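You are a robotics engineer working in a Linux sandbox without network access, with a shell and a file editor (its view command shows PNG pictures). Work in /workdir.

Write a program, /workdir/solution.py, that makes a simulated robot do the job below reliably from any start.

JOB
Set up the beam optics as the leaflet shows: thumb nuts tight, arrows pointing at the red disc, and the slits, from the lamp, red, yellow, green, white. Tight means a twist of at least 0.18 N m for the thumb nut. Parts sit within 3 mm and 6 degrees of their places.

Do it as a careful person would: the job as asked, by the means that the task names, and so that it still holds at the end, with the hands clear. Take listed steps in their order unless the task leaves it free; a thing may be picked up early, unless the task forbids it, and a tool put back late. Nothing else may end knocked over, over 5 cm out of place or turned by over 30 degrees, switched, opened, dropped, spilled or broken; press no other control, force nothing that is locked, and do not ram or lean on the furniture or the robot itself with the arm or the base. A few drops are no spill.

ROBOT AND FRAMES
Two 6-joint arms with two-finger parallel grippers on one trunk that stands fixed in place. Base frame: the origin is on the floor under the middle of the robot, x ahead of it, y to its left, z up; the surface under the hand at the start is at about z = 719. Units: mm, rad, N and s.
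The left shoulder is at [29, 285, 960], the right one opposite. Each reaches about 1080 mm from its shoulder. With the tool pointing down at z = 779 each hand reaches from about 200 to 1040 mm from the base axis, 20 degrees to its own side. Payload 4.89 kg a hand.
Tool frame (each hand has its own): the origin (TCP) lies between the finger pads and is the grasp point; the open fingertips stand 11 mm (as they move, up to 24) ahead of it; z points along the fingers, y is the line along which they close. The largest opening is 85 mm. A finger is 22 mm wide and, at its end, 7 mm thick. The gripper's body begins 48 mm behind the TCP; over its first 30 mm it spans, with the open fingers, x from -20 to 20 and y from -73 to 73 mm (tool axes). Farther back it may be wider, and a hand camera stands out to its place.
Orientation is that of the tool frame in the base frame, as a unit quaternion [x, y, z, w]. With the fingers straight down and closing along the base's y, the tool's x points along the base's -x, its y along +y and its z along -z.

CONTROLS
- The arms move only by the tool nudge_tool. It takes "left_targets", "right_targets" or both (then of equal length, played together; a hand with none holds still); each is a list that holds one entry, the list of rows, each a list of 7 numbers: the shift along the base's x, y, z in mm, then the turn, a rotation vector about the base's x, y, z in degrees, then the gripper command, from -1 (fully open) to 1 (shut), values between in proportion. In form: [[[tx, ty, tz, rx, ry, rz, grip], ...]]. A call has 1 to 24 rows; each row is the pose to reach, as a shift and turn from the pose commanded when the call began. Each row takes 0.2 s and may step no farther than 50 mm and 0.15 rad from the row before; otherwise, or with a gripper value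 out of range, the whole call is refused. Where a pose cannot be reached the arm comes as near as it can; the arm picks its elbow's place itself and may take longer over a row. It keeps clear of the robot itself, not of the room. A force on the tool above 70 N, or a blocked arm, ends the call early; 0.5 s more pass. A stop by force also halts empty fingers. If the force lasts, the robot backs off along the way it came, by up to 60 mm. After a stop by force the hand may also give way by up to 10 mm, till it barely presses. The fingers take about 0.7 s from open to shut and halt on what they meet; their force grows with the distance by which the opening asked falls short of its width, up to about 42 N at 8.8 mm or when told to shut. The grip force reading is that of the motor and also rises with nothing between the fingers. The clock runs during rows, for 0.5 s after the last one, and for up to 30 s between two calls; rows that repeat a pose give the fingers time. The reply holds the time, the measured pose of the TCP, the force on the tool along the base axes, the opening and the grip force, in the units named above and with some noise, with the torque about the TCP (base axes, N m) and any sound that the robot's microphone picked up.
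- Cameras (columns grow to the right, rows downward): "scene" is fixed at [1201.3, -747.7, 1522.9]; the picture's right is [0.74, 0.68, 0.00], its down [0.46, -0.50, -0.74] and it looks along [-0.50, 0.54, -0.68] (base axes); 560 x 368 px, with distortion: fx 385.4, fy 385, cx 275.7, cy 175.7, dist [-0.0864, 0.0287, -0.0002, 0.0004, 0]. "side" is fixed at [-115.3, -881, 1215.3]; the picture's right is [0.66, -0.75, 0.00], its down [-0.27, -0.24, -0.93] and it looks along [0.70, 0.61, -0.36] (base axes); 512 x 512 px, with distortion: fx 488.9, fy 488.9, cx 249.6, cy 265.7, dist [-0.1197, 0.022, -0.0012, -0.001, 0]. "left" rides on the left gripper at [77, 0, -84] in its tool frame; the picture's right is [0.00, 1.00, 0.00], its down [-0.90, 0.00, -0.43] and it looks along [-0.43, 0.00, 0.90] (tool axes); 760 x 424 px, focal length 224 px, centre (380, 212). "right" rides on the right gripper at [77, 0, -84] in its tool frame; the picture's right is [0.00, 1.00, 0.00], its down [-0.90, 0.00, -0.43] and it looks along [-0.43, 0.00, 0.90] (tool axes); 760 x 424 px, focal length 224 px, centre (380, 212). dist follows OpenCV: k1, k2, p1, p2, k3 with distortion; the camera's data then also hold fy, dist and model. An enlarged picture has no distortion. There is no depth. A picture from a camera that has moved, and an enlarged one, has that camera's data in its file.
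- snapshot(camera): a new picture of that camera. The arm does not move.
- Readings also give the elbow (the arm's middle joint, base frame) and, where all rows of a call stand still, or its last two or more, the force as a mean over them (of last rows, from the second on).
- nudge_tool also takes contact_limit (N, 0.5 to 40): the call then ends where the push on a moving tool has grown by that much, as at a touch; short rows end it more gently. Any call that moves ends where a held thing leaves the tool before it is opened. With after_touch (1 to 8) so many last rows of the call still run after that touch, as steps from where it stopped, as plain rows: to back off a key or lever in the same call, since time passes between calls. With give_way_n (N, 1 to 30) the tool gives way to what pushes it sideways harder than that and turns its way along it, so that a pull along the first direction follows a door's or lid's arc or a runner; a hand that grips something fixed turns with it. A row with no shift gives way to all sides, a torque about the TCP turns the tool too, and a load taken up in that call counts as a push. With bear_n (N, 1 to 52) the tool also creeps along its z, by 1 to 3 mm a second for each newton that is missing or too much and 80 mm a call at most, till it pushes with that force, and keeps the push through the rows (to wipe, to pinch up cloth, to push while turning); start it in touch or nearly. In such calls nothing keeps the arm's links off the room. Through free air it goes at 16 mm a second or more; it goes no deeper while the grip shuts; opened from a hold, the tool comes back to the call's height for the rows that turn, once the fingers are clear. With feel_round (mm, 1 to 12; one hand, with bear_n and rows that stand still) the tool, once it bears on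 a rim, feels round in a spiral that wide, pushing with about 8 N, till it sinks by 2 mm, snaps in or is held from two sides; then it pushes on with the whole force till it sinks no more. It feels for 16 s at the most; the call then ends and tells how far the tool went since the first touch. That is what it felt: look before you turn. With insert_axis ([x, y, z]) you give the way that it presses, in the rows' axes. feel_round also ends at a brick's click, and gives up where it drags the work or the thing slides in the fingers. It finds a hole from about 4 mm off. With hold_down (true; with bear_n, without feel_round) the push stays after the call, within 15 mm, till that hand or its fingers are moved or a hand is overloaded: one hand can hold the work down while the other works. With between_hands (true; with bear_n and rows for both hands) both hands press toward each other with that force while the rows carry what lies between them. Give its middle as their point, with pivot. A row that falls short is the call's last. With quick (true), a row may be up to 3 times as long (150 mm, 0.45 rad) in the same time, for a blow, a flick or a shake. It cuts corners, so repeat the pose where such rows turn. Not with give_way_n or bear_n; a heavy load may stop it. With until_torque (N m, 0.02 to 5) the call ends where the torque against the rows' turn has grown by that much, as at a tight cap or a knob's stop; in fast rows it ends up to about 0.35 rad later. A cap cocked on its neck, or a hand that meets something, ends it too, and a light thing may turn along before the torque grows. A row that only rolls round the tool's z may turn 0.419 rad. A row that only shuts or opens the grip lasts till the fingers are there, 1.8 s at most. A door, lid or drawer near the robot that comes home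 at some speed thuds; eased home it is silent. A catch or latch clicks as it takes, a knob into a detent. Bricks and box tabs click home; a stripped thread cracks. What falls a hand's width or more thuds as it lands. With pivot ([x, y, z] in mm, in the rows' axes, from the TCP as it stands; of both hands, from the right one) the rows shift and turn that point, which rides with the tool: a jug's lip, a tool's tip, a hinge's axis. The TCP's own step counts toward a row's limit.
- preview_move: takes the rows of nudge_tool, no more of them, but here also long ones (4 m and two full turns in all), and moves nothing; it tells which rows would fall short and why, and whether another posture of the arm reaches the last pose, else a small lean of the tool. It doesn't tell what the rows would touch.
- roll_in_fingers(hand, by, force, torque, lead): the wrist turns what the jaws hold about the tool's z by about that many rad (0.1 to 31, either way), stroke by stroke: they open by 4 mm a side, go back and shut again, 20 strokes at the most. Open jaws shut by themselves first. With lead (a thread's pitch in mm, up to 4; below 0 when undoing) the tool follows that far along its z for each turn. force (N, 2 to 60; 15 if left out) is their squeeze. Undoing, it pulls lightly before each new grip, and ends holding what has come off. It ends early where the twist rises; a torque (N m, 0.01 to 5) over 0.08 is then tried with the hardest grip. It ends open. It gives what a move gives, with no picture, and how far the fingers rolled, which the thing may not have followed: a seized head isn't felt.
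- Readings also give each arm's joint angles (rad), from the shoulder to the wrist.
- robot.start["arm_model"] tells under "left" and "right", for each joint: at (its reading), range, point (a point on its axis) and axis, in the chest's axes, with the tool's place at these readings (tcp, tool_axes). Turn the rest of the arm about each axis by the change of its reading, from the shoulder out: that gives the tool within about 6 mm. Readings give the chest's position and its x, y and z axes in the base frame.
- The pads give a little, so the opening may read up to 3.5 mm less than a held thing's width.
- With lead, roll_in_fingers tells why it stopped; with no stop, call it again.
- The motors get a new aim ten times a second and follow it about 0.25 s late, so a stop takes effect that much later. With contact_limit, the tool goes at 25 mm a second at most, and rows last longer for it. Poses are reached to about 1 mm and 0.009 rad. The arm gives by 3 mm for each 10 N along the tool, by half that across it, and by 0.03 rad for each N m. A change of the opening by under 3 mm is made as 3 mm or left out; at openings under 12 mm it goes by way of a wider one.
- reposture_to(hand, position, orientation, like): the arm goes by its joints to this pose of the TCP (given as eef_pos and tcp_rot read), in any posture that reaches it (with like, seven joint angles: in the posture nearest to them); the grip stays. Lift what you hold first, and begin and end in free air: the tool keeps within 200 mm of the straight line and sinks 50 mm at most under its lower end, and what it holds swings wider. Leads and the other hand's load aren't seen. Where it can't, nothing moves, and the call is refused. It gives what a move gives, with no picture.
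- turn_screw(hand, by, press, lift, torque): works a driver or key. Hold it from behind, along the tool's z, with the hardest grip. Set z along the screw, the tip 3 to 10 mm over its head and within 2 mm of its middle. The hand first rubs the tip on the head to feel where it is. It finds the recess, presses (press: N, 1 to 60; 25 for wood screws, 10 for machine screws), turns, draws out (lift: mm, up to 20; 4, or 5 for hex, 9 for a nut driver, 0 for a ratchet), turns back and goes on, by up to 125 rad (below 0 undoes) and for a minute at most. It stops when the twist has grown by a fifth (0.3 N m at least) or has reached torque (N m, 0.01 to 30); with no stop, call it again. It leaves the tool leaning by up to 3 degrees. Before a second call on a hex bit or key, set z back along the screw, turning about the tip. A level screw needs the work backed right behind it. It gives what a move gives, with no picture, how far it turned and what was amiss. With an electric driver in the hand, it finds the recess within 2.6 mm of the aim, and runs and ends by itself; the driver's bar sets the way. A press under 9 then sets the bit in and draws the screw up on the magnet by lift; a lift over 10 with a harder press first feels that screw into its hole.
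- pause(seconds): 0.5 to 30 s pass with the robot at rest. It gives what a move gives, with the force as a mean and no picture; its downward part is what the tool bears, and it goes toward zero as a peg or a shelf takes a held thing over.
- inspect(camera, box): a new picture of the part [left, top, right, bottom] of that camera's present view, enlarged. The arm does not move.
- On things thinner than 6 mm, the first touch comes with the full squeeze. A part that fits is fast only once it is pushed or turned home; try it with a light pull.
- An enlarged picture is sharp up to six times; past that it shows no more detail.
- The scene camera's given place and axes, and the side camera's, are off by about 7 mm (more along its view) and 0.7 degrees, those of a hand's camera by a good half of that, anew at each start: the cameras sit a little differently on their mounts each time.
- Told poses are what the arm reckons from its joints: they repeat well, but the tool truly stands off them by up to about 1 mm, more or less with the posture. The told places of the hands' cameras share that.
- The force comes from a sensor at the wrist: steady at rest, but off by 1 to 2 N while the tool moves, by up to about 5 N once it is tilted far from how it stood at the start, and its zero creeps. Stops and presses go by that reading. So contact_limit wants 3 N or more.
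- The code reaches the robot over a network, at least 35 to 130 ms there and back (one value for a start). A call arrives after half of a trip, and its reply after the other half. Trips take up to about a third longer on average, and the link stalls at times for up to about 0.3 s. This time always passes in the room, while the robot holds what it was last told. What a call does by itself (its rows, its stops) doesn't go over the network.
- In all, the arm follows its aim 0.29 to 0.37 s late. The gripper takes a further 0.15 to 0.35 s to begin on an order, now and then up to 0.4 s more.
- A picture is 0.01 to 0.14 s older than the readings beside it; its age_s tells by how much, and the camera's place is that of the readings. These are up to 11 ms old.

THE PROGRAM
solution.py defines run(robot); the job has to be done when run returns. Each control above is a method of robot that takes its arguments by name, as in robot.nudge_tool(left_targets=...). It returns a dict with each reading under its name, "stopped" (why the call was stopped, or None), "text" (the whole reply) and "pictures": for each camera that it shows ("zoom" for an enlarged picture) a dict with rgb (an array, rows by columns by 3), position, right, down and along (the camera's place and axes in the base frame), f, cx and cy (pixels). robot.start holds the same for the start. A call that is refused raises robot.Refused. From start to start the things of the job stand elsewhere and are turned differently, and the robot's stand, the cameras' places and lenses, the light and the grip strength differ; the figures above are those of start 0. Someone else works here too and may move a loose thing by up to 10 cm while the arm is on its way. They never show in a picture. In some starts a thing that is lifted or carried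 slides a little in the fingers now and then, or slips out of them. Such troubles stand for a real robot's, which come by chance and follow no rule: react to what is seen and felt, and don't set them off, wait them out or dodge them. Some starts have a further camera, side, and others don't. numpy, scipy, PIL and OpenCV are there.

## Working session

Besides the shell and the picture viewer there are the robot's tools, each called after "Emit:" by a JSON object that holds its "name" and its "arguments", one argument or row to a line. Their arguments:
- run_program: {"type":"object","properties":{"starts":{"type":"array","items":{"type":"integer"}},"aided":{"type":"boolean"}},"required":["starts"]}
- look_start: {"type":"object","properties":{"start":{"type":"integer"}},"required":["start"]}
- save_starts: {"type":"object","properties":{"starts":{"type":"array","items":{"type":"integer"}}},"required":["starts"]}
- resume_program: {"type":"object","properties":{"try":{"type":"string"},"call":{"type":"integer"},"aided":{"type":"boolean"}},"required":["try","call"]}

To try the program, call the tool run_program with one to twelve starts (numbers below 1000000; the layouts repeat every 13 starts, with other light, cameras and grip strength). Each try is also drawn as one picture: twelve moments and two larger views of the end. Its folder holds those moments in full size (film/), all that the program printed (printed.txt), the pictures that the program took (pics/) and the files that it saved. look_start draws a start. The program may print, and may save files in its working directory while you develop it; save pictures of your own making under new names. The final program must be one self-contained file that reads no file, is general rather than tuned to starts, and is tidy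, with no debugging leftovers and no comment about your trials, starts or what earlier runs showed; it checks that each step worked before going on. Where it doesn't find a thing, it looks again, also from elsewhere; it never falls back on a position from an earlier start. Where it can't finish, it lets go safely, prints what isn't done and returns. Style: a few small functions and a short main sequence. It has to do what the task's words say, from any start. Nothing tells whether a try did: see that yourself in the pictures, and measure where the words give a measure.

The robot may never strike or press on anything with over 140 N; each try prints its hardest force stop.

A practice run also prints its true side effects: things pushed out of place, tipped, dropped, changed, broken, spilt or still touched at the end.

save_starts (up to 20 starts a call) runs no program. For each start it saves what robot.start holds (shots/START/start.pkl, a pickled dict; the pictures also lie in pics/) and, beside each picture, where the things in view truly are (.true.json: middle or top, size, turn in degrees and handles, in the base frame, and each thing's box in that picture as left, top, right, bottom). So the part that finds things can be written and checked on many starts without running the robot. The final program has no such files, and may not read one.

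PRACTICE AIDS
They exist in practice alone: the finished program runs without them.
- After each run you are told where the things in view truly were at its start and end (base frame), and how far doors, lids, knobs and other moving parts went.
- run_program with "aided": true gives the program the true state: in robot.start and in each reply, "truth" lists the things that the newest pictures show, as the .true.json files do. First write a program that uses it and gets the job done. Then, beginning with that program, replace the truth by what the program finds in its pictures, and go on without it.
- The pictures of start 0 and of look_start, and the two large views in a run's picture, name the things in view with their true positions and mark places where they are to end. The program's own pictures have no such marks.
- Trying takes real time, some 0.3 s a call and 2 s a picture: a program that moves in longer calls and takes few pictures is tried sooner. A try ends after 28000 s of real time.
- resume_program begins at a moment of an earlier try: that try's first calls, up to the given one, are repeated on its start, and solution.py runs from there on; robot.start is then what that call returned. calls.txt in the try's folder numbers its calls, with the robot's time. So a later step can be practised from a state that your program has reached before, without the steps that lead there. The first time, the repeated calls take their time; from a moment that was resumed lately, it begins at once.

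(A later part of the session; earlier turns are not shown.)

```bash
cd /workdir; cat > showtruth.py <<'E'
import json,glob,sys,pickle
for s in sys.argv[1:]:
    th={}
    for f in glob.glob(f'shots/{s}/pics/*.true.json'):
        for t in json.load(open(f))['things']:
            th[(t['name'],tuple(t['centre']))]=t
    st=pickle.load(open(f'shots/{s}/start.pkl','rb'))
    print('==',s,list(st['pictures']),st['left_eef_pos'],st['right_eef_pos'])
    for k in sorted(th):
        t=th[k]; print('  ',t['name'].ljust(22),t['centre'],t['size'],t['yaw'],t['tilt'],t['foot_top_z'],{a:b for a,b in t.items() if a not in('name','centre','size','yaw','tilt','foot_top_z','box')} or '')
E
python3 showtruth.py 0 1 2 3 4 5 6 7 8 9 10 11 12; python3 -c "
import pickle
s=pickle.load(open('shots/0/start.pkl','rb'))
for k,v in s.items():
    if k!='pictures': print(k,v)
print({k:{a:(b if a!='rgb' else b.shape) for a,b in v.items()} for k,v in s['pictures'].items()})
"
```

```text
== 0 ['scene', 'right', 'left', 'side'] [532.6, 175.2, 1026.5] [646.7, -303.9, 1060.6]
   blue slit housing      [623.0, -19.0, 742.0] [127.0, 41.0, 45.0] 90.0 0 [719.0, 764.0] 
   collimator block       [703.0, 3.0, 743.0] [19.0, 28.0, 47.0] 162.0 0 [719.0, 766.0] 
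   collimator block       [750.0, 350.0, 729.0] [19.0, 28.0, 47.0] 22.0 90 [719.0, 738.0] 
   green slit card        [614.0, -651.0, 725.0] [11.0, 28.0, 51.0] -33.0 90 [719.0, 731.0] 
   light sensor           [581.0, -162.0, 748.0] [38.0, 41.0, 58.0] -63.0 0 [719.0, 778.0] 
   optics rail            [799.0, -132.0, 741.0] [498.0, 68.0, 44.0] -96.0 0 [719.0, 763.0] 
   orange slit housing    [427.0, -337.0, 742.0] [127.0, 41.0, 45.0] -68.0 0 [719.0, 764.0] 
   parts board            [651.0, 256.0, 725.0] [323.0, 82.0, 11.0] -95.0 0 [719.0, 730.0] 
   red slit card          [917.0, -415.0, 725.0] [11.0, 28.0, 51.0] -61.0 90 [719.0, 731.0] 
   sample table           [702.0, -262.0, 731.0] [55.0, 55.0, 24.0] -91.0 0 [719.0, 743.0] 
   setting lamp           [819.0, 387.0, 748.0] [38.0, 41.0, 58.0] -131.0 0 [719.0, 778.0] 
   test disc              [918.0, 342.0, 725.0] [47.0, 47.0, 11.0] -37.0 0 [719.0, 731.0] 
   thumb nut              [548.0, -380.0, 730.0] [24.0, 24.0, 21.0] 21.0 0 [719.0, 740.0] 
   thumb nut              [781.0, 227.0, 730.0] [24.0, 24.0, 21.0] -17.0 0 [719.0, 740.0] 
   white slit card        [699.0, -335.0, 725.0] [11.0, 28.0, 51.0] -106.0 90 [719.0, 731.0] 
   yellow slit card       [766.0, -581.0, 725.0] [11.0, 28.0, 51.0] 135.0 90 [719.0, 731.0] 
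== 1 ['scene', 'right', 'left', 'side'] [557.0, 447.7, 993.9] [613.1, -149.1, 979.5]
   blue slit housing      [539.0, 391.0, 736.0] [129.0, 42.0, 46.0] -126.0 0 [712.0, 759.0] 
   collimator block       [619.0, 136.0, 736.0] [19.0, 29.0, 48.0] -67.0 0 [712.0, 760.0] 
   collimator block       [807.0, 50.0, 736.0] [19.0, 29.0, 48.0] 31.0 0 [712.0, 760.0] 
   green slit card        [932.0, -367.0, 718.0] [12.0, 29.0, 52.0] 179.0 90 [712.0, 724.0] 
   light sensor           [790.0, -54.0, 742.0] [38.0, 42.0, 59.0] 148.0 0 [712.0, 772.0] 
   optics rail            [871.0, 178.0, 735.0] [508.0, 69.0, 45.0] -83.0 0 [713.0, 758.0] 
   orange slit housing    [639.0, -14.0, 741.0] [129.0, 42.0, 46.0] 111.0 20 [712.0, 770.0] 
   parts board            [708.0, -106.0, 717.0] [343.0, 80.0, 9.0] -95.0 0 [712.0, 722.0] 
   red slit card          [944.0, -283.0, 718.0] [12.0, 29.0, 52.0] -150.0 90 [712.0, 724.0] 
   sample table           [1019.0, -48.0, 724.0] [56.0, 56.0, 24.0] 60.0 0 [713.0, 736.0] 
   setting lamp           [836.0, 645.0, 742.0] [38.0, 42.0, 59.0] 60.0 0 [712.0, 772.0] 
   test disc              [972.0, 514.0, 727.0] [48.0, 48.0, 12.0] 108.0 24 [710.0, 744.0] 
   thumb nut              [704.0, 262.0, 733.0] [25.0, 25.0, 21.0] 7.0 0 [722.0, 743.0] 
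   thumb nut              [736.0, 157.0, 723.0] [25.0, 25.0, 21.0] 137.0 0 [713.0, 734.0] 
   white slit card        [638.0, -256.0, 722.0] [12.0, 29.0, 52.0] -30.0 96 [712.0, 731.0] 
   yellow slit card       [506.0, -228.0, 718.0] [12.0, 29.0, 52.0] -28.0 90 [712.0, 724.0] 
== 2 ['scene', 'right', 'left', 'side'] [523.5, 200.0, 1014.2] [638.1, -353.1, 977.7]
   blue slit housing      [664.0, 247.0, 746.0] [139.0, 45.0, 49.0] 99.0 0 [721.0, 770.0] 
   collimator block       [451.0, -267.0, 737.0] [21.0, 31.0, 51.0] -169.0 0 [711.0, 763.0] 
   collimator block       [834.0, 155.0, 737.0] [21.0, 31.0, 51.0] 11.0 0 [711.0, 763.0] 
   green slit card        [481.0, -644.0, 717.0] [12.0, 31.0, 56.0] -117.0 90 [711.0, 724.0] 
   light sensor           [855.0, -525.0, 743.0] [41.0, 45.0, 64.0] 87.0 0 [711.0, 775.0] 
   optics rail            [742.0, -126.0, 735.0] [545.0, 74.0, 48.0] -93.0 0 [711.0, 760.0] 
   orange slit housing    [596.0, -226.0, 741.0] [139.0, 45.0, 49.0] -175.0 10 [711.0, 771.0] 
   parts board            [556.0, -423.0, 716.0] [344.0, 92.0, 9.0] -93.0 0 [711.0, 721.0] 
   red slit card          [487.0, -339.0, 720.0] [12.0, 31.0, 56.0] 42.0 96 [711.0, 729.0] 
   sample table           [932.0, -529.0, 724.0] [60.0, 60.0, 26.0] -9.0 0 [711.0, 737.0] 
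   setting lamp           [771.0, 312.0, 743.0] [41.0, 45.0, 64.0] -86.0 0 [711.0, 775.0] 
   test disc              [924.0, 295.0, 717.0] [51.0, 51.0, 12.0] 46.0 0 [711.0, 724.0] 
   thumb nut              [585.0, 53.0, 732.0] [27.0, 27.0, 23.0] 25.0 0 [721.0, 743.0] 
   thumb nut              [647.0, -349.0, 723.0] [27.0, 27.0, 23.0] 177.0 0 [711.0, 734.0] 
   white slit card        [842.0, -404.0, 717.0] [12.0, 31.0, 56.0] -172.0 90 [711.0, 724.0] 
   yellow slit card       [489.0, -435.0, 720.0] [12.0, 31.0, 56.0] 12.0 96 [711.0, 729.0] 
== 3 ['scene', 'right', 'left', 'side'] [666.7, 213.5, 1016.0] [576.2, -293.3, 1059.8]
   blue slit housing      [701.0, -97.0, 743.0] [126.0, 41.0, 45.0] 45.0 0 [721.0, 765.0] 
   collimator block       [585.0, -191.0, 744.0] [19.0, 28.0, 47.0] -94.0 0 [721.0, 767.0] 
   collimator block       [598.0, -100.0, 744.0] [19.0, 28.0, 47.0] -124.0 0 [721.0, 767.0] 
   green slit card        [570.0, -560.0, 726.0] [11.0, 28.0, 50.0] -29.0 90 [721.0, 732.0] 
   light sensor           [551.0, -478.0, 750.0] [37.0, 41.0, 58.0] -135.0 0 [721.0, 778.0] 
   optics rail            [862.0, -112.0, 743.0] [495.0, 67.0, 44.0] -95.0 0 [721.0, 764.0] 
   orange slit housing    [756.0, -268.0, 750.0] [126.0, 41.0, 45.0] 101.0 12 [720.0, 780.0] 
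   parts board            [685.0, 192.0, 725.0] [346.0, 85.0, 10.0] -104.0 0 [721.0, 730.0] 
   red slit card          [495.0, -233.0, 726.0] [11.0, 28.0, 50.0] 7.0 90 [721.0, 732.0] 
   sample table           [971.0, -530.0, 732.0] [54.0, 54.0, 23.0] 73.0 0 [721.0, 744.0] 
   setting lamp           [886.0, 218.0, 759.0] [37.0, 41.0, 58.0] 160.0 0 [730.0, 788.0] 
   test disc              [984.0, 166.0, 726.0] [47.0, 47.0, 11.0] -35.0 0 [721.0, 732.0] 
   thumb nut              [509.0, -368.0, 731.0] [24.0, 24.0, 21.0] -126.0 0 [721.0, 741.0] 
   thumb nut              [773.0, 10.0, 731.0] [24.0, 24.0, 21.0] 165.0 0 [721.0, 741.0] 
   white slit card        [830.0, -572.0, 726.0] [11.0, 28.0, 50.0] 98.0 90 [721.0, 732.0] 
   yellow slit card       [840.0, -678.0, 726.0] [11.0, 28.0, 50.0] 37.0 90 [721.0, 732.0] 
== 4 ['scene', 'right', 'left', 'side'] [538.8, 154.4, 1018.6] [622.5, -492.8, 976.5]
   blue slit housing      [618.0, 284.0, 746.0] [144.0, 47.0, 51.0] 164.0 1 [720.0, 772.0] 
   collimator block       [593.0, -79.0, 737.0] [21.0, 32.0, 53.0] -100.0 0 [710.0, 764.0] 
   collimator block       [608.0, -246.0, 721.0] [21.0, 32.0, 53.0] 164.0 90 [710.0, 732.0] 
   green slit card        [550.0, -545.0, 721.0] [13.0, 32.0, 57.0] 1.0 98 [710.0, 732.0] 
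   light sensor           [477.0, -639.0, 743.0] [43.0, 47.0, 66.0] -95.0 0 [710.0, 776.0] 
   optics rail            [779.0, -146.0, 736.0] [564.0, 77.0, 50.0] -90.0 0 [711.0, 761.0] 
   orange slit housing    [486.0, -215.0, 736.0] [144.0, 47.0, 51.0] -108.0 0 [711.0, 762.0] 
   parts board            [600.0, -453.0, 715.0] [318.0, 91.0, 10.0] -89.0 0 [710.0, 720.0] 
   red slit card          [503.0, -722.0, 717.0] [13.0, 32.0, 57.0] 163.0 90 [710.0, 723.0] 
   sample table           [963.0, -483.0, 724.0] [62.0, 62.0, 27.0] -29.0 0 [710.0, 737.0] 
   setting lamp           [682.0, 198.0, 754.0] [43.0, 47.0, 66.0] -178.0 0 [721.0, 787.0] 
   test disc              [931.0, 151.0, 717.0] [53.0, 53.0, 13.0] -14.0 0 [710.0, 723.0] 
   thumb nut              [660.0, 81.0, 722.0] [28.0, 28.0, 23.0] -21.0 0 [710.0, 734.0] 
   thumb nut              [671.0, -216.0, 722.0] [28.0, 28.0, 23.0] 171.0 0 [710.0, 734.0] 
   white slit card        [495.0, -338.0, 717.0] [13.0, 32.0, 57.0] 119.0 90 [710.0, 723.0] 
   yellow slit card       [398.0, -375.0, 717.0] [13.0, 32.0, 57.0] -12.0 90 [710.0, 723.0] 
== 5 ['scene', 'right', 'left', 'side'] [554.9, 317.9, 1008.7] [641.1, -298.5, 989.2]
   blue slit housing      [759.0, 536.0, 743.0] [133.0, 43.0, 47.0] 167.0 0 [720.0, 767.0] 
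   collimator block       [668.0, -361.0, 744.0] [20.0, 30.0, 49.0] 33.0 0 [720.0, 769.0] 
   collimator block       [979.0, 311.0, 744.0] [20.0, 30.0, 49.0] -57.0 0 [720.0, 769.0] 
   green slit card        [1016.0, -362.0, 726.0] [12.0, 30.0, 53.0] -122.0 90 [720.0, 732.0] 
   light sensor           [880.0, -235.0, 767.0] [39.0, 43.0, 61.0] -137.0 0 [737.0, 798.0] 
   optics rail            [907.0, 79.0, 743.0] [522.0, 71.0, 46.0] -85.0 0 [720.0, 766.0] 
   orange slit housing    [521.0, -208.0, 743.0] [133.0, 43.0, 47.0] 66.0 0 [720.0, 767.0] 
   parts board            [680.0, 317.0, 725.0] [337.0, 81.0, 10.0] -77.0 0 [720.0, 730.0] 
   red slit card          [968.0, -470.0, 726.0] [12.0, 30.0, 53.0] 33.0 90 [720.0, 732.0] 
   sample table           [1109.0, -342.0, 732.0] [57.0, 57.0, 25.0] 132.0 0 [720.0, 744.0] 
   setting lamp           [737.0, 385.0, 755.0] [39.0, 43.0, 61.0] -17.0 18 [719.0, 790.0] 
   test disc              [986.0, 451.0, 735.0] [49.0, 49.0, 12.0] 174.0 0 [729.0, 741.0] 
   thumb nut              [684.0, 226.0, 741.0] [26.0, 26.0, 22.0] -176.0 0 [730.0, 751.0] 
   thumb nut              [799.0, -102.0, 731.0] [26.0, 26.0, 22.0] -168.0 0 [720.0, 741.0] 
   white slit card        [776.0, -363.0, 726.0] [12.0, 30.0, 53.0] -146.0 90 [720.0, 732.0] 
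   yellow slit card       [920.0, -501.0, 726.0] [12.0, 30.0, 53.0] 94.0 90 [720.0, 732.0] 
== 6 ['scene', 'right', 'left', 'side'] [652.8, 415.7, 983.8] [578.0, -196.4, 962.5]
   blue slit housing      [744.0, 585.0, 748.0] [129.0, 42.0, 46.0] -88.0 8 [716.0, 781.0] 
   collimator block       [778.0, 150.0, 740.0] [19.0, 29.0, 48.0] 172.0 0 [716.0, 764.0] 
   collimator block       [833.0, 39.0, 740.0] [19.0, 29.0, 48.0] 128.0 0 [716.0, 764.0] 
   green slit card        [558.0, -240.0, 722.0] [11.0, 29.0, 52.0] 76.0 90 [716.0, 728.0] 
   light sensor           [602.0, -342.0, 746.0] [38.0, 42.0, 59.0] 101.0 0 [716.0, 775.0] 
   optics rail            [912.0, 138.0, 739.0] [507.0, 69.0, 45.0] -93.0 0 [716.0, 761.0] 
   orange slit housing    [656.0, -145.0, 750.0] [129.0, 42.0, 46.0] -178.0 0 [727.0, 773.0] 
   parts board            [713.0, 413.0, 721.0] [328.0, 89.0, 11.0] -95.0 0 [716.0, 727.0] 
   red slit card          [993.0, -402.0, 722.0] [11.0, 29.0, 52.0] 110.0 90 [716.0, 728.0] 
   sample table           [1018.0, -173.0, 728.0] [55.0, 55.0, 24.0] 16.0 0 [716.0, 740.0] 
   setting lamp           [808.0, 363.0, 746.0] [38.0, 42.0, 59.0] -72.0 0 [716.0, 775.0] 
   test disc              [929.0, 469.0, 732.0] [48.0, 48.0, 11.0] -176.0 0 [726.0, 738.0] 
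   thumb nut              [692.0, 315.0, 737.0] [25.0, 25.0, 21.0] 116.0 0 [727.0, 748.0] 
   thumb nut              [819.0, -134.0, 727.0] [25.0, 25.0, 21.0] -24.0 0 [716.0, 737.0] 
   white slit card        [685.0, -332.0, 722.0] [11.0, 29.0, 52.0] 72.0 90 [716.0, 728.0] 
   yellow slit card       [1019.0, -321.0, 722.0] [11.0, 29.0, 52.0] -119.0 90 [716.0, 728.0] 
== 7 ['scene', 'right', 'left', 'side'] [520.0, 208.9, 997.1] [615.6, -228.4, 967.3]
   blue slit housing      [476.0, 316.0, 745.0] [126.0, 41.0, 45.0] 51.0 7 [715.0, 774.0] 
   collimator block       [561.0, 444.0, 738.0] [19.0, 28.0, 47.0] 46.0 0 [715.0, 762.0] 
   collimator block       [761.0, 35.0, 738.0] [19.0, 28.0, 47.0] -96.0 0 [715.0, 762.0] 
   green slit card        [538.0, -235.0, 721.0] [11.0, 28.0, 50.0] 119.0 90 [715.0, 726.0] 
   light sensor           [641.0, -265.0, 755.0] [37.0, 41.0, 58.0] 24.0 0 [726.0, 784.0] 
   optics rail            [839.0, 64.0, 737.0] [494.0, 67.0, 44.0] -82.0 0 [715.0, 759.0] 
   orange slit housing    [955.0, -434.0, 737.0] [126.0, 41.0, 45.0] -82.0 0 [715.0, 760.0] 
   parts board            [671.0, -197.0, 720.0] [303.0, 83.0, 11.0] -88.0 0 [715.0, 726.0] 
   red slit card          [699.0, -510.0, 721.0] [11.0, 28.0, 50.0] 3.0 90 [715.0, 726.0] 
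   sample table           [759.0, -345.0, 728.0] [54.0, 54.0, 23.0] -43.0 11 [709.0, 747.0] 
   setting lamp           [718.0, 560.0, 744.0] [37.0, 41.0, 58.0] 32.0 0 [715.0, 773.0] 
   test disc              [867.0, 470.0, 726.0] [47.0, 47.0, 11.0] 67.0 16 [712.0, 741.0] 
   thumb nut              [624.0, 207.0, 736.0] [24.0, 24.0, 21.0] 9.0 0 [726.0, 746.0] 
   thumb nut              [633.0, -21.0, 727.0] [24.0, 24.0, 21.0] 4.0 90 [713.0, 741.0] 
   white slit card        [755.0, -44.0, 721.0] [11.0, 28.0, 50.0] -17.0 90 [715.0, 726.0] 
   yellow slit card       [989.0, -177.0, 721.0] [11.0, 28.0, 50.0] -116.0 90 [715.0, 726.0] 
== 8 ['scene', 'right', 'left', 'side'] [536.0, 164.6, 1056.4] [579.2, -218.1, 1025.3]
   blue slit housing      [680.0, -39.0, 743.0] [141.0, 46.0, 50.0] -9.0 0 [718.0, 768.0] 
   collimator block       [648.0, 77.0, 744.0] [21.0, 31.0, 52.0] 17.0 0 [718.0, 771.0] 
   collimator block       [816.0, -175.0, 744.0] [21.0, 31.0, 52.0] -52.0 0 [718.0, 771.0] 
   green slit card        [694.0, -655.0, 724.0] [13.0, 31.0, 56.0] 143.0 90 [718.0, 731.0] 
   light sensor           [904.0, -509.0, 768.0] [42.0, 46.0, 65.0] 31.0 0 [736.0, 801.0] 
   optics rail            [898.0, -108.0, 743.0] [554.0, 75.0, 49.0] -90.0 0 [718.0, 767.0] 
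   orange slit housing    [718.0, -422.0, 753.0] [141.0, 46.0, 50.0] -155.0 0 [728.0, 778.0] 
   parts board            [750.0, -391.0, 723.0] [309.0, 81.0, 10.0] -89.0 0 [718.0, 728.0] 
   red slit card          [809.0, -280.0, 728.0] [13.0, 31.0, 56.0] -120.0 97 [718.0, 737.0] 
   sample table           [553.0, -516.0, 731.0] [61.0, 61.0, 26.0] 79.0 0 [718.0, 744.0] 
   setting lamp           [906.0, 256.0, 761.0] [42.0, 46.0, 65.0] 37.0 0 [728.0, 793.0] 
   test disc              [935.0, 356.0, 724.0] [52.0, 52.0, 13.0] -158.0 0 [718.0, 731.0] 
   thumb nut              [674.0, -124.0, 730.0] [27.0, 27.0, 23.0] 102.0 0 [718.0, 741.0] 
   thumb nut              [784.0, -25.0, 730.0] [27.0, 27.0, 23.0] -97.0 0 [718.0, 741.0] 
   white slit card        [998.0, -613.0, 724.0] [13.0, 31.0, 56.0] 171.0 90 [718.0, 731.0] 
   yellow slit card       [603.0, -620.0, 724.0] [13.0, 31.0, 56.0] 79.0 90 [718.0, 731.0] 
== 9 ['scene', 'right', 'left', 'side'] [525.7, 316.7, 1002.6] [532.0, -176.8, 1050.4]
   blue slit housing      [609.0, 379.0, 753.0] [128.0, 42.0, 45.0] -42.0 0 [730.0, 775.0] 
   collimator block       [677.0, 160.0, 744.0] [19.0, 28.0, 47.0] 88.0 0 [720.0, 768.0] 
   collimator block       [732.0, 232.0, 744.0] [19.0, 28.0, 47.0] 130.0 0 [720.0, 768.0] 
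   green slit card        [578.0, -180.0, 726.0] [11.0, 28.0, 51.0] 86.0 90 [720.0, 732.0] 
   light sensor           [791.0, -23.0, 750.0] [38.0, 42.0, 59.0] -118.0 0 [720.0, 779.0] 
   optics rail            [865.0, 136.0, 743.0] [501.0, 68.0, 44.0] -88.0 0 [720.0, 765.0] 
   orange slit housing    [678.0, -259.0, 753.0] [128.0, 42.0, 45.0] 110.0 0 [730.0, 775.0] 
   parts board            [611.0, 386.0, 725.0] [314.0, 84.0, 10.0] -100.0 0 [720.0, 730.0] 
   red slit card          [757.0, -462.0, 726.0] [11.0, 28.0, 51.0] -167.0 90 [720.0, 732.0] 
   sample table           [1091.0, -221.0, 732.0] [55.0, 55.0, 24.0] -128.0 0 [720.0, 744.0] 
   setting lamp           [936.0, 598.0, 750.0] [38.0, 42.0, 59.0] -153.0 0 [720.0, 779.0] 
   test disc              [1057.0, 408.0, 726.0] [47.0, 47.0, 11.0] -108.0 0 [720.0, 732.0] 
   thumb nut              [737.0, 129.0, 731.0] [25.0, 25.0, 21.0] -55.0 0 [720.0, 741.0] 
   thumb nut              [755.0, 313.0, 731.0] [25.0, 25.0, 21.0] 72.0 0 [720.0, 741.0] 
   white slit card        [601.0, -373.0, 726.0] [11.0, 28.0, 51.0] -129.0 90 [720.0, 732.0] 
   yellow slit card       [494.0, -200.0, 726.0] [11.0, 28.0, 51.0] 22.0 90 [720.0, 732.0] 
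== 10 ['scene', 'right', 'left', 'side'] [593.6, 400.3, 1042.7] [548.6, -112.8, 1009.0]
   blue slit housing      [503.0, 286.0, 745.0] [139.0, 45.0, 49.0] 110.0 0 [720.0, 769.0] 
   collimator block       [696.0, -264.0, 756.0] [21.0, 31.0, 51.0] -18.0 0 [730.0, 781.0] 
   collimator block       [853.0, 429.0, 755.0] [21.0, 31.0, 51.0] 71.0 0 [730.0, 781.0] 
   green slit card        [823.0, -454.0, 726.0] [12.0, 31.0, 56.0] -160.0 90 [720.0, 732.0] 
   light sensor           [822.0, -128.0, 743.0] [41.0, 45.0, 64.0] 165.0 90 [720.0, 765.0] 
   optics rail            [886.0, 104.0, 744.0] [546.0, 74.0, 48.0] -87.0 0 [720.0, 768.0] 
   orange slit housing    [650.0, 110.0, 745.0] [139.0, 45.0, 49.0] -142.0 0 [720.0, 769.0] 
   parts board            [673.0, -153.0, 725.0] [303.0, 79.0, 10.0] -71.0 0 [720.0, 730.0] 
   red slit card          [762.0, -321.0, 726.0] [12.0, 31.0, 56.0] -79.0 90 [720.0, 732.0] 
   sample table           [963.0, -364.0, 733.0] [60.0, 60.0, 26.0] 176.0 0 [720.0, 746.0] 
   setting lamp           [770.0, 571.0, 752.0] [41.0, 45.0, 64.0] -121.0 0 [720.0, 784.0] 
   test disc              [1029.0, 443.0, 726.0] [51.0, 51.0, 12.0] 130.0 0 [720.0, 732.0] 
   thumb nut              [603.0, 484.0, 741.0] [27.0, 27.0, 23.0] -43.0 0 [730.0, 753.0] 
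   thumb nut              [777.0, -115.0, 731.0] [27.0, 27.0, 23.0] -79.0 0 [720.0, 743.0] 
   white slit card        [524.0, -327.0, 726.0] [12.0, 31.0, 56.0] 115.0 90 [720.0, 732.0] 
   yellow slit card       [1035.0, -203.0, 726.0] [12.0, 31.0, 56.0] -12.0 90 [720.0, 732.0] 
== 11 ['scene', 'right', 'left', 'side'] [572.6, 357.8, 973.8] [544.2, -134.8, 1043.8]
   blue slit housing      [717.0, 20.0, 744.0] [139.0, 45.0, 49.0] 102.0 0 [720.0, 769.0] 
   collimator block       [775.0, 70.0, 745.0] [21.0, 31.0, 51.0] -156.0 0 [720.0, 771.0] 
   collimator block       [795.0, -81.0, 745.0] [21.0, 31.0, 51.0] -110.0 0 [720.0, 771.0] 
   green slit card        [572.0, -444.0, 726.0] [12.0, 31.0, 56.0] -101.0 90 [720.0, 732.0] 
   light sensor           [785.0, -266.0, 758.0] [41.0, 45.0, 64.0] 66.0 25 [719.0, 796.0] 
   optics rail            [888.0, 38.0, 744.0] [546.0, 74.0, 48.0] -85.0 0 [720.0, 768.0] 
   orange slit housing    [555.0, -161.0, 744.0] [139.0, 45.0, 49.0] 73.0 0 [720.0, 769.0] 
   parts board            [640.0, 270.0, 725.0] [298.0, 84.0, 10.0] -74.0 0 [720.0, 729.0] 
   red slit card          [529.0, -309.0, 726.0] [12.0, 31.0, 56.0] 180.0 90 [720.0, 732.0] 
   sample table           [1048.0, -220.0, 733.0] [60.0, 60.0, 26.0] -162.0 0 [720.0, 745.0] 
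   setting lamp           [782.0, 359.0, 752.0] [41.0, 45.0, 64.0] 89.0 0 [720.0, 784.0] 
   test disc              [911.0, 398.0, 736.0] [51.0, 51.0, 12.0] 4.0 0 [729.0, 742.0] 
   thumb nut              [635.0, -2.0, 731.0] [27.0, 27.0, 23.0] -106.0 0 [720.0, 742.0] 
   thumb nut              [677.0, 239.0, 741.0] [27.0, 27.0, 23.0] 66.0 0 [729.0, 752.0] 
   white slit card        [1020.0, -352.0, 726.0] [12.0, 31.0, 56.0] -102.0 90 [720.0, 732.0] 
   yellow slit card       [905.0, -395.0, 726.0] [12.0, 31.0, 56.0] -65.0 90 [720.0, 732.0] 
== 12 ['scene', 'right', 'left', 'side'] [689.9, 398.2, 986.3] [589.3, -135.1, 990.2]
   blue slit housing      [594.0, 454.0, 749.0] [145.0, 47.0, 52.0] -128.0 0 [723.0, 775.0] 
   collimator block       [621.0, 113.0, 740.0] [21.0, 32.0, 54.0] -15.0 0 [713.0, 766.0] 
   collimator block       [803.0, -53.0, 740.0] [21.0, 32.0, 54.0] -33.0 0 [713.0, 766.0] 
   green slit card        [879.0, -342.0, 719.0] [13.0, 32.0, 58.0] 10.0 90 [713.0, 726.0] 
   light sensor           [695.0, -207.0, 757.0] [43.0, 47.0, 67.0] 166.0 0 [723.0, 790.0] 
   optics rail            [875.0, 104.0, 738.0] [569.0, 77.0, 50.0] -85.0 0 [713.0, 763.0] 
   orange slit housing    [698.0, -344.0, 749.0] [145.0, 47.0, 52.0] 3.0 9 [713.0, 786.0] 
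   parts board            [651.0, 391.0, 718.0] [325.0, 83.0, 11.0] -76.0 0 [713.0, 723.0] 
   red slit card          [975.0, -397.0, 719.0] [13.0, 32.0, 58.0] 27.0 90 [713.0, 726.0] 
   sample table           [1083.0, -304.0, 726.0] [62.0, 62.0, 27.0] -64.0 0 [713.0, 740.0] 
   setting lamp           [853.0, 457.0, 757.0] [43.0, 47.0, 67.0] 72.0 0 [724.0, 790.0] 
   test disc              [811.0, 564.0, 719.0] [54.0, 54.0, 13.0] -80.0 0 [713.0, 726.0] 
   thumb nut              [632.0, -5.0, 725.0] [28.0, 28.0, 24.0] -45.0 0 [713.0, 736.0] 
   thumb nut              [781.0, 170.0, 725.0] [28.0, 28.0, 24.0] 103.0 0 [713.0, 736.0] 
   white slit card        [624.0, -479.0, 719.0] [13.0, 32.0, 58.0] -168.0 90 [713.0, 726.0] 
   yellow slit card       [573.0, -409.0, 719.0] [13.0, 32.0, 58.0] 45.0 90 [713.0, 726.0] 
stopped None
text clock: 0.0
left_eef_pos: [532.6, 175.2, 1026.5]
left_tcp_rot: [0.0, 1.0, 0.0, 0.0]
left_contact_force: [0.0, 0.0, 0.0]
left_moment: [0.0, 0.0, 0.0]
left_opening: 85.1
left_grip_force: 0.2
left_joint angles: [0.223, 0.094, 0.0, 1.773, 1.868, 1.571, 0.223]
left_elbow: [97.1, 404.0, 1383.1]
right_eef_pos: [646.7, -303.9, 1060.6]
right_tcp_rot: [0.0, 1.0, 0.001, 0.0]
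right_contact_force: [0.0, 0.0, 0.0]
right_moment: [0.0, 0.0, 0.0]
right_opening: 85.1
right_grip_force: 0.1
right_joint angles: [-0.031, 0.23, 0.0, 1.522, 1.754, 1.569, -0.031]
right_elbow: [157.9, -416.0, 1374.1]
chest position: [0.1, -0.0, 960.0]
chest axes: [[1.0, 0.0003, 0.0], [-0.0003, 1.0, 0.0], [0.0, 0.0, 1.0]]
clock 0.0
left_eef_pos [532.6, 175.2, 1026.5]
left_tcp_rot [0.0, 1.0, 0.0, 0.0]
left_contact_force [0.0, 0.0, 0.0]
left_moment [0.0, 0.0, 0.0]
left_opening 85.1
left_grip_force 0.2
left_joint angles [0.223, 0.094, 0.0, 1.773, 1.868, 1.571, 0.223]
left_elbow [97.1, 404.0, 1383.1]
right_eef_pos [646.7, -303.9, 1060.6]
right_tcp_rot [0.0, 1.0, 0.001, 0.0]
right_contact_force [0.0, 0.0, 0.0]
right_moment [0.0, 0.0, 0.0]
right_opening 85.1
right_grip_force 0.1
right_joint angles [-0.031, 0.23, 0.0, 1.522, 1.754, 1.569, -0.031]
right_elbow [157.9, -416.0, 1374.1]
chest position [0.1, -0.0, 960.0]
chest axes [[1.0, 0.0003, 0.0], [-0.0003, 1.0, 0.0], [0.0, 0.0, 1.0]]
arm_model {'left': {'at': [0.2234, 0.09442, 0.0, 1.77325, 1.86837, 1.57045, 0.22375], 'range': [[-2.96706, 2.96706], [-1.65806, 1.95477], [0.0, 0.0], [0.03491, 2.86234], [-1.15192, 4.76475], [-2.96706, 2.96706], [-3.05433, 3.05433]], 'point': [[60.0, 420.0, 0.0], [29.4, 285.4, 0.0], [29.4, 285.4, 0.0], [97.5, 404.3, 423.1], [463.0, 321.3, 308.4], [434.9, 197.4, 308.4], [532.5, 175.2, 208.5]], 'axis': [[0.0, 0.0, -1.0], [0.2215, 0.9752, 0.0], [0.0, 0.0, 0.0], [0.2215, 0.9752, 0.0], [-0.2215, -0.9752, 0.0], [0.9752, -0.2215, 0.0006], [-0.0006, 0.0004, 1.0]], 'slides': [False, False, False, False, False, False, False], 'tcp': [532.6, 175.2, 66.5], 'tool_axes': [[-1.0, -0.0005, -0.0006], [-0.0005, 1.0, -0.0004], [0.0006, -0.0004, -1.0]]}, 'right': {'at': [-0.03124, 0.23073, 0.0, 1.52228, 1.75371, 1.56975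, -0.03159], 'range': [[-2.96706, 2.96706], [-1.65806, 1.95477], [0.0, 0.0], [0.03491, 2.86234], [-1.15192, 4.76475], [-2.96706, 2.96706], [-3.05433, 3.05433]], 'point': [[60.0, -420.0, 0.0], [64.3, -282.1, 0.0], [64.3, -282.1, 0.0], [157.4, -416.0, 413.7], [542.7, -428.1, 342.6], [546.7, -301.1, 342.6], [646.7, -304.1, 242.7]], 'axis': [[0.0, 0.0, 1.0], [0.0312, 0.9995, 0.0], [0.0, 0.0, 0.0], [0.0312, 0.9995, 0.0], [-0.0312, -0.9995, 0.0], [-0.9995, 0.0312, -0.0006], [0.0007, 0.0011, -1.0]], 'slides': [False, False, False, False, False, False, False], 'tcp': [646.8, -304.0, 100.7], 'tool_axes': [[-1.0, -0.0004, -0.0007], [-0.0004, 1.0, 0.0011], [0.0007, 0.0011, -1.0]]}}
{'scene': {'position': array([1201.3, -747.7, 1522.9]), 'right': array([0.7351, 0.678 , 0.    ]), 'down': array([ 0.4581, -0.4966, -0.7373]), 'along': array([-0.4999,  0.5419, -0.6756]), 'f': 385.4, 'cx': 275.7, 'cy': 175.7, 'fy': 385.0, 'dist': array([-0.0864,  0.0287, -0.0002,  0.0004,  0.    ]), 'model': 'radial', 'age_s': 0.043, 'rgb': (368, 560, 3)}, 'right': {'position': array([ 571.3, -303.4, 1144.7]), 'right': array([4.0e-04, 1.0e+00, 2.8e-03]), 'down': array([ 0.9026, -0.0015,  0.4305]), 'along': array([ 0.4305,  0.0024, -0.9026]), 'f': 223.6, 'cx': 380.0, 'cy': 212.0, 'age_s': 0.039, 'rgb': (424, 760, 3)}, 'left': {'position': array([ 454.6,  174.8, 1110.3]), 'right': array([3.0e-04, 1.0e+00, 1.7e-03]), 'down': array([ 0.9026, -0.001 ,  0.4304]), 'along': array([ 0.4304,  0.0013, -0.9026]), 'f': 223.6, 'cx': 380.0, 'cy': 212.0, 'age_s': 0.042, 'rgb': (424, 760, 3)}, 'side': {'position': array([-115.3, -881. , 1215.3]), 'right': array([ 0.6596, -0.7516,  0.    ]), 'down': array([-0.274 , -0.2405, -0.9312]), 'along': array([ 0.6999,  0.6142, -0.3646]), 'f': 488.9, 'cx': 249.6, 'cy': 265.7, 'fy':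 488.9, 'dist': array([-0.1197,  0.022 , -0.0012, -0.001 ,  0.    ]), 'model': 'radial', 'age_s': 0.035, 'rgb': (512, 512, 3)}}
```

```bash
cd /workdir; cat > solution.py <<'E'
import numpy as np
from scipy.spatial.transform import Rotation as R
def run(robot):
    r=robot.inspect(camera='side',box=[225,155,365,295]); print(r['text']); print({k:v for k,v in r['pictures']['zoom'].items() if k!='rgb'}, r['pictures']['zoom']['rgb'].shape)
    r=robot.inspect(camera='right',box=[330,180,600,270]); print(r['text'])
    print({k:v for k,v in r['pictures']['zoom'].items() if k!='rgb'}, r['pictures']['zoom']['rgb'].shape)
    # tilt right hand to look at leaflet
    rows=[]
    n=10
    for i in range(1,n+1):
        f=i/n
        rows.append([50*f,180*f,-100*f,0,-30*f,0,-1])
    r=robot.nudge_tool(right_targets=[rows]); print(r['text'], list(r['pictures']))
    print({k:v for k,v in r.items() if k not in('pictures','text')})
    r=robot.snapshot(camera='right'); print(r['text'], list(r['pictures']))
    r=robot.inspect(camera='right',box=[250,100,510,300]); print(r['text'], list(r['pictures']))
E
```

```text
(no output)
```

Emit:
{"name": "run_program", "arguments": {
  "starts": [0],
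  "aided": true
}}

```text
start 0: the program ran to its end; ended at 4 s after 5 calls; force stops 0; side effects: none; picture: runs/002_start0/film.png
truly, at the start (base frame, mm): optics rail middle [799.0, -132.0, 741.0], turned -96.0 degrees; blue slit housing middle [623.0, -19.0, 742.0], turned 90.0 degrees; collimator block middle [750.0, 350.0, 729.0], turned 22.0 degrees; orange slit housing middle [427.0, -337.0, 742.0], turned -68.0 degrees; collimator block middle [703.0, 3.0, 743.0], turned 162.0 degrees; green slit card middle [614.0, -651.0, 725.0], turned -33.0 degrees; red slit card middle [917.0, -415.0, 725.0], turned -61.0 degrees; white slit card middle [699.0, -335.0, 725.0], turned -106.0 degrees; yellow slit card middle [766.0, -581.0, 725.0], turned 135.0 degrees; setting lamp middle [819.0, 387.0, 748.0], turned -131.0 degrees; light sensor middle [581.0, -162.0, 748.0], turned -63.0 degrees; sample table middle [702.0, -262.0, 731.0], turned -91.0 degrees; test disc middle [918.0, 342.0, 725.0], turned -37.0 degrees; thumb nut middle [781.0, 227.0, 730.0], turned -17.0 degrees; thumb nut middle [548.0, -380.0, 730.0], turned 21.0 degrees; parts board middle [651.0, 256.0, 725.0], turned -95.0 degrees
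truly, at the end (base frame, mm): optics rail middle [799.0, -132.0, 741.0], turned -96.0 degrees; blue slit housing middle [623.0, -19.0, 742.0], turned 90.0 degrees; collimator block middle [750.0, 350.0, 729.0], turned 22.0 degrees; orange slit housing middle [427.0, -337.0, 742.0], turned -68.0 degrees; collimator block middle [703.0, 3.0, 743.0], turned 162.0 degrees; green slit card middle [614.0, -651.0, 725.0], turned -33.0 degrees; red slit card middle [917.0, -415.0, 725.0], turned -61.0 degrees; white slit card middle [699.0, -335.0, 725.0], turned -106.0 degrees; yellow slit card middle [766.0, -581.0, 725.0], turned 135.0 degrees; setting lamp middle [819.0, 387.0, 748.0], turned -131.0 degrees; light sensor middle [581.0, -162.0, 748.0], turned -63.0 degrees; sample table middle [702.0, -262.0, 731.0], turned -91.0 degrees; test disc middle [918.0, 342.0, 725.0], turned -37.0 degrees; thumb nut middle [781.0, 227.0, 730.0], turned -17.0 degrees; thumb nut middle [548.0, -380.0, 730.0], turned 21.0 degrees; leaflet middle [952.0, -63.0, 844.0], turned -96.0 degrees
 'chest position': [0.1, -0.0, 960.0], 'chest axes': [[1.0, 0.0001, 0.0], [-0.0001, 1.0, 0.0], [0.0, 0.0, 1.0]], 'truth': [{'name': 'optics rail', 'centre': [799.0, -132.0, 741.0], 'size': [498.0, 68.0, 44.0], 'yaw': -96.0, 'tilt': 0, 'foot_top_z': [719.0, 763.0]}, {'name': 'blue slit housing', 'centre': [623.0, -19.0, 742.0], 'size': [127.0, 41.0, 45.0], 'yaw': 90.0, 'tilt': 0, 'foot_top_z': [719.0, 764.0]}, {'name': 'collimator block', 'centre': [750.0, 350.0, 729.0], 'size': [19.0, 28.0, 47.0], 'yaw': 22.0, 'tilt': 90, 'foot_top_z': [719.0, 738.0]}, {'name': 'orange slit housing', 'centre': [427.0, -337.0, 742.0], 'size': [127.0, 41.0, 45.0], 'yaw': -68.0, 'tilt': 0, 'foot_top_z': [719.0, 764.0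]}, {'name': 'collimator block', 'centre': [703.0, 3.0, 743.0], 'size': [19.0, 28.0, 47.0], 'yaw': 162.0, 'tilt': 0, 'foot_top_z': [719.0, 766.0]}, {'name': 'green slit card', 'centre': [614.0, -651.0, 725.0], 'size': [11.0, 28.0, 51.0], 'yaw': -33.0, 'tilt': 90, 'foot_top_z': [719.0, 731.0]}, {'name': 'red slit card', 'centre': [917.0, -415.0, 725.0], 'size': [11.0, 28.0, 51.0], 'yaw': -61.0, 'tilt': 90, 'foot_top_z': [719.0, 731.0]}, {'name': 'white slit card', 'centre': [699.0, -335.0, 725.0], 'size': [11.0, 28.0, 51.0], 'yaw': -106.0, 'tilt': 90, 'foot_top_z': [719.0, 731.0]}, {'name': 'yellow slit card', 'centre': [766.0, -581.0, 725.0], 'size': [11.0, 28.0, 51.0], 'yaw': 135.0, 'tilt': 90, 'foot_top_z': [719.0, 731.0]}, {'name': 'setting lamp', 'centre': [819.0, 387.0, 748.0], 'size': [38.0, 41.0, 58.0], 'yaw': -131.0, 'tilt': 0, 'foot_top_z': [719.0, 778.0]}, {'name': 'light sensor', 'centre': [581.0, -162.0, 748.0], 'size': [38.0, 41.0, 58.0], 'yaw': -63.0, 'tilt': 0, 'foot_top_z': [719.0, 778.0]}, {'name': 'sample table', 'centre': [702.0, -262.0, 731.0], 'size': [55.0, 55.0, 24.0], 'yaw': -91.0, 'tilt': 0, 'foot_top_z': [719.0, 743.0]}, {'name': 'test disc', 'centre': [918.0, 342.0, 725.0], 'size': [47.0, 47.0, 11.0], 'yaw': -37.0, 'tilt': 0, 'foot_top_z': [719.0, 731.0]}, {'name': 'thumb nut', 'centre': [781.0, 227.0, 730.0], 'size': [24.0, 24.0, 21.0], 'yaw': -17.0, 'tilt': 0, 'foot_top_z': [719.0, 740.0]}, {'name': 'thumb nut', 'centre': [548.0, -380.0, 730.0], 'size': [24.0, 24.0, 21.0], 'yaw': 21.0, 'tilt': 0, 'foot_top_z': [719.0, 740.0]}, {'name': 'leaflet', 'centre': [952.0, -63.0, 844.0], 'size': [394.0, 181.0, 249.0], 'yaw': -96.0, 'tilt': 0, 'foot_top_z': [719.0, 968.0]}]}
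taken ['right']
2.12 times; it has an f, cx and cy of its own ['zoom']
```

```bash
cd /workdir; ls runs runs/002_start0 runs/002_start0/pics; cut -c1-900 runs/002_start0/printed.txt; cat runs/002_start0/calls.txt
```

```text
runs:
002_start0

runs/002_start0:
calls.txt
film
film.png
pics
printed.txt
solution.py

runs/002_start0/pics:
000_left.json
000_left.png
000_right.json
000_right.png
000_scene.json
000_scene.png
000_side.json
000_side.png
001_zoom.json
001_zoom.png
002_zoom.json
002_zoom.png
004_right.json
004_right.png
005_zoom.json
005_zoom.png
3.61 times; it has an f, cx and cy of its own
{'position': array([-115.3, -881. , 1215.3]), 'right': array([ 0.6596, -0.7516,  0.    ]), 'down': array([-0.274 , -0.2405, -0.9312]), 'along': array([ 0.6999,  0.6142, -0.3646]), 'f': 1766.7, 'cx': 89.2, 'cy': 404.9, 'age_s': 0.032} (512, 512, 3)
2.81 times; it has an f, cx and cy of its own
{'position': array([ 571.1, -303.4, 1144.7]), 'right': array([7.e-04, 1.e+00, 3.e-03]), 'down': array([ 0.9026, -0.0019,  0.4304]), 'along': array([ 0.4304,  0.0025, -0.9026]), 'f': 629.4, 'cx': 140.7, 'cy': 175.4, 'age_s': 0.053} (424, 760, 3)
clock: 3.1
left_eef_pos: [532.6, 175.2, 1026.4]
left_tcp_rot: [0.0, 1.0, 0.0, 0.0]
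left_contact_force: [0.0, 0.3, 0.0]
left_moment: [-0.02, -0.01, -0.01]
left_opening: 85.1
left_grip_force: 0.0
left_joint angles: [0.223, 0.094, 0.0, 1.773, 1.868, 1.571, 0.223]
left_elbow: [97.1, 404.0, 1383.1]
right_eef_pos: [696.4, -124.5, 960.6]
right_tcp_rot: [-0.001, 0.966, 0.001, 0.26]
right_contact_force: [1.2, 0.4, 0.0]
right_moment: [-0.07, 0.14, -0.08]
right_opening: 85.1
right_grip_force: 0.1
right_joint angles: [0.291, 0.415, 0.0, 1.775, 2.697, 1.712, 0.251]
right_elbow: [222.0, -364.1, 1348.9]
right joints allow a turn about the tool's z of: [2.793, -3.316]
chest position: [0.1, -0.0, 960.0]
chest axes: [[1.0, 0.0001, 0.0], [-0.0001, 1.0, 0.0], [0.0, 0.0, 1.0]] []
{'stopped': None, 'clock': 3.1, 'left_eef_pos': [532.6, 175.2, 1026.4], 'left_tcp_rot': [0.0, 1.0, 0.0, 0.0], 'left_contact_force': [0.0, 0.3, 0.0], 'left_moment': [-0.02, -0.01, -0.01], 'left_opening': 85.1, 'left_grip_force': 0.0, 'left_joint angles': [0.223, 0.094, 0.0, 1.773, 1.868, 1.571, 0.223], 'left_elbow': [97.1, 404.0, 1383.1], 'right_eef_pos': [696.4, -124.5, 960.6], 'right_tcp_rot': [-0.001, 0.966, 0.001, 0.26], 'right_contact_force': [1.2, 0.4, 0.0], 'right_moment': [-0.07, 0.14, -0.08], 'right_opening': 85.1, 'right_grip_force': 0.1, 'right_joint angles': [0.291, 0.415, 0.0, 1.775, 2.697, 1.712, 0.251], 'right_elbow': [222.0, -364.1, 1348.9], "right joints allow a turn about the tool's z of": [2.793, -3.316], 'chest position': [0.1, -0.0, 960.0], 'chest axes': [[1.0, 0.0001, 0.0], [-0.0001, 1.0, 0.0], [0.0, 0.0, 1.0]], 'truth': [{'name': 'optics rail', 'centre': [799.0, -13
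taken ['right']
2.12 times; it has an f, cx and cy of its own ['zoom']
1 0.1 s inspect
2 0.3 s inspect
3 3.1 s nudge_tool
4 3.2 s snapshot
5 3.5 s inspect
```

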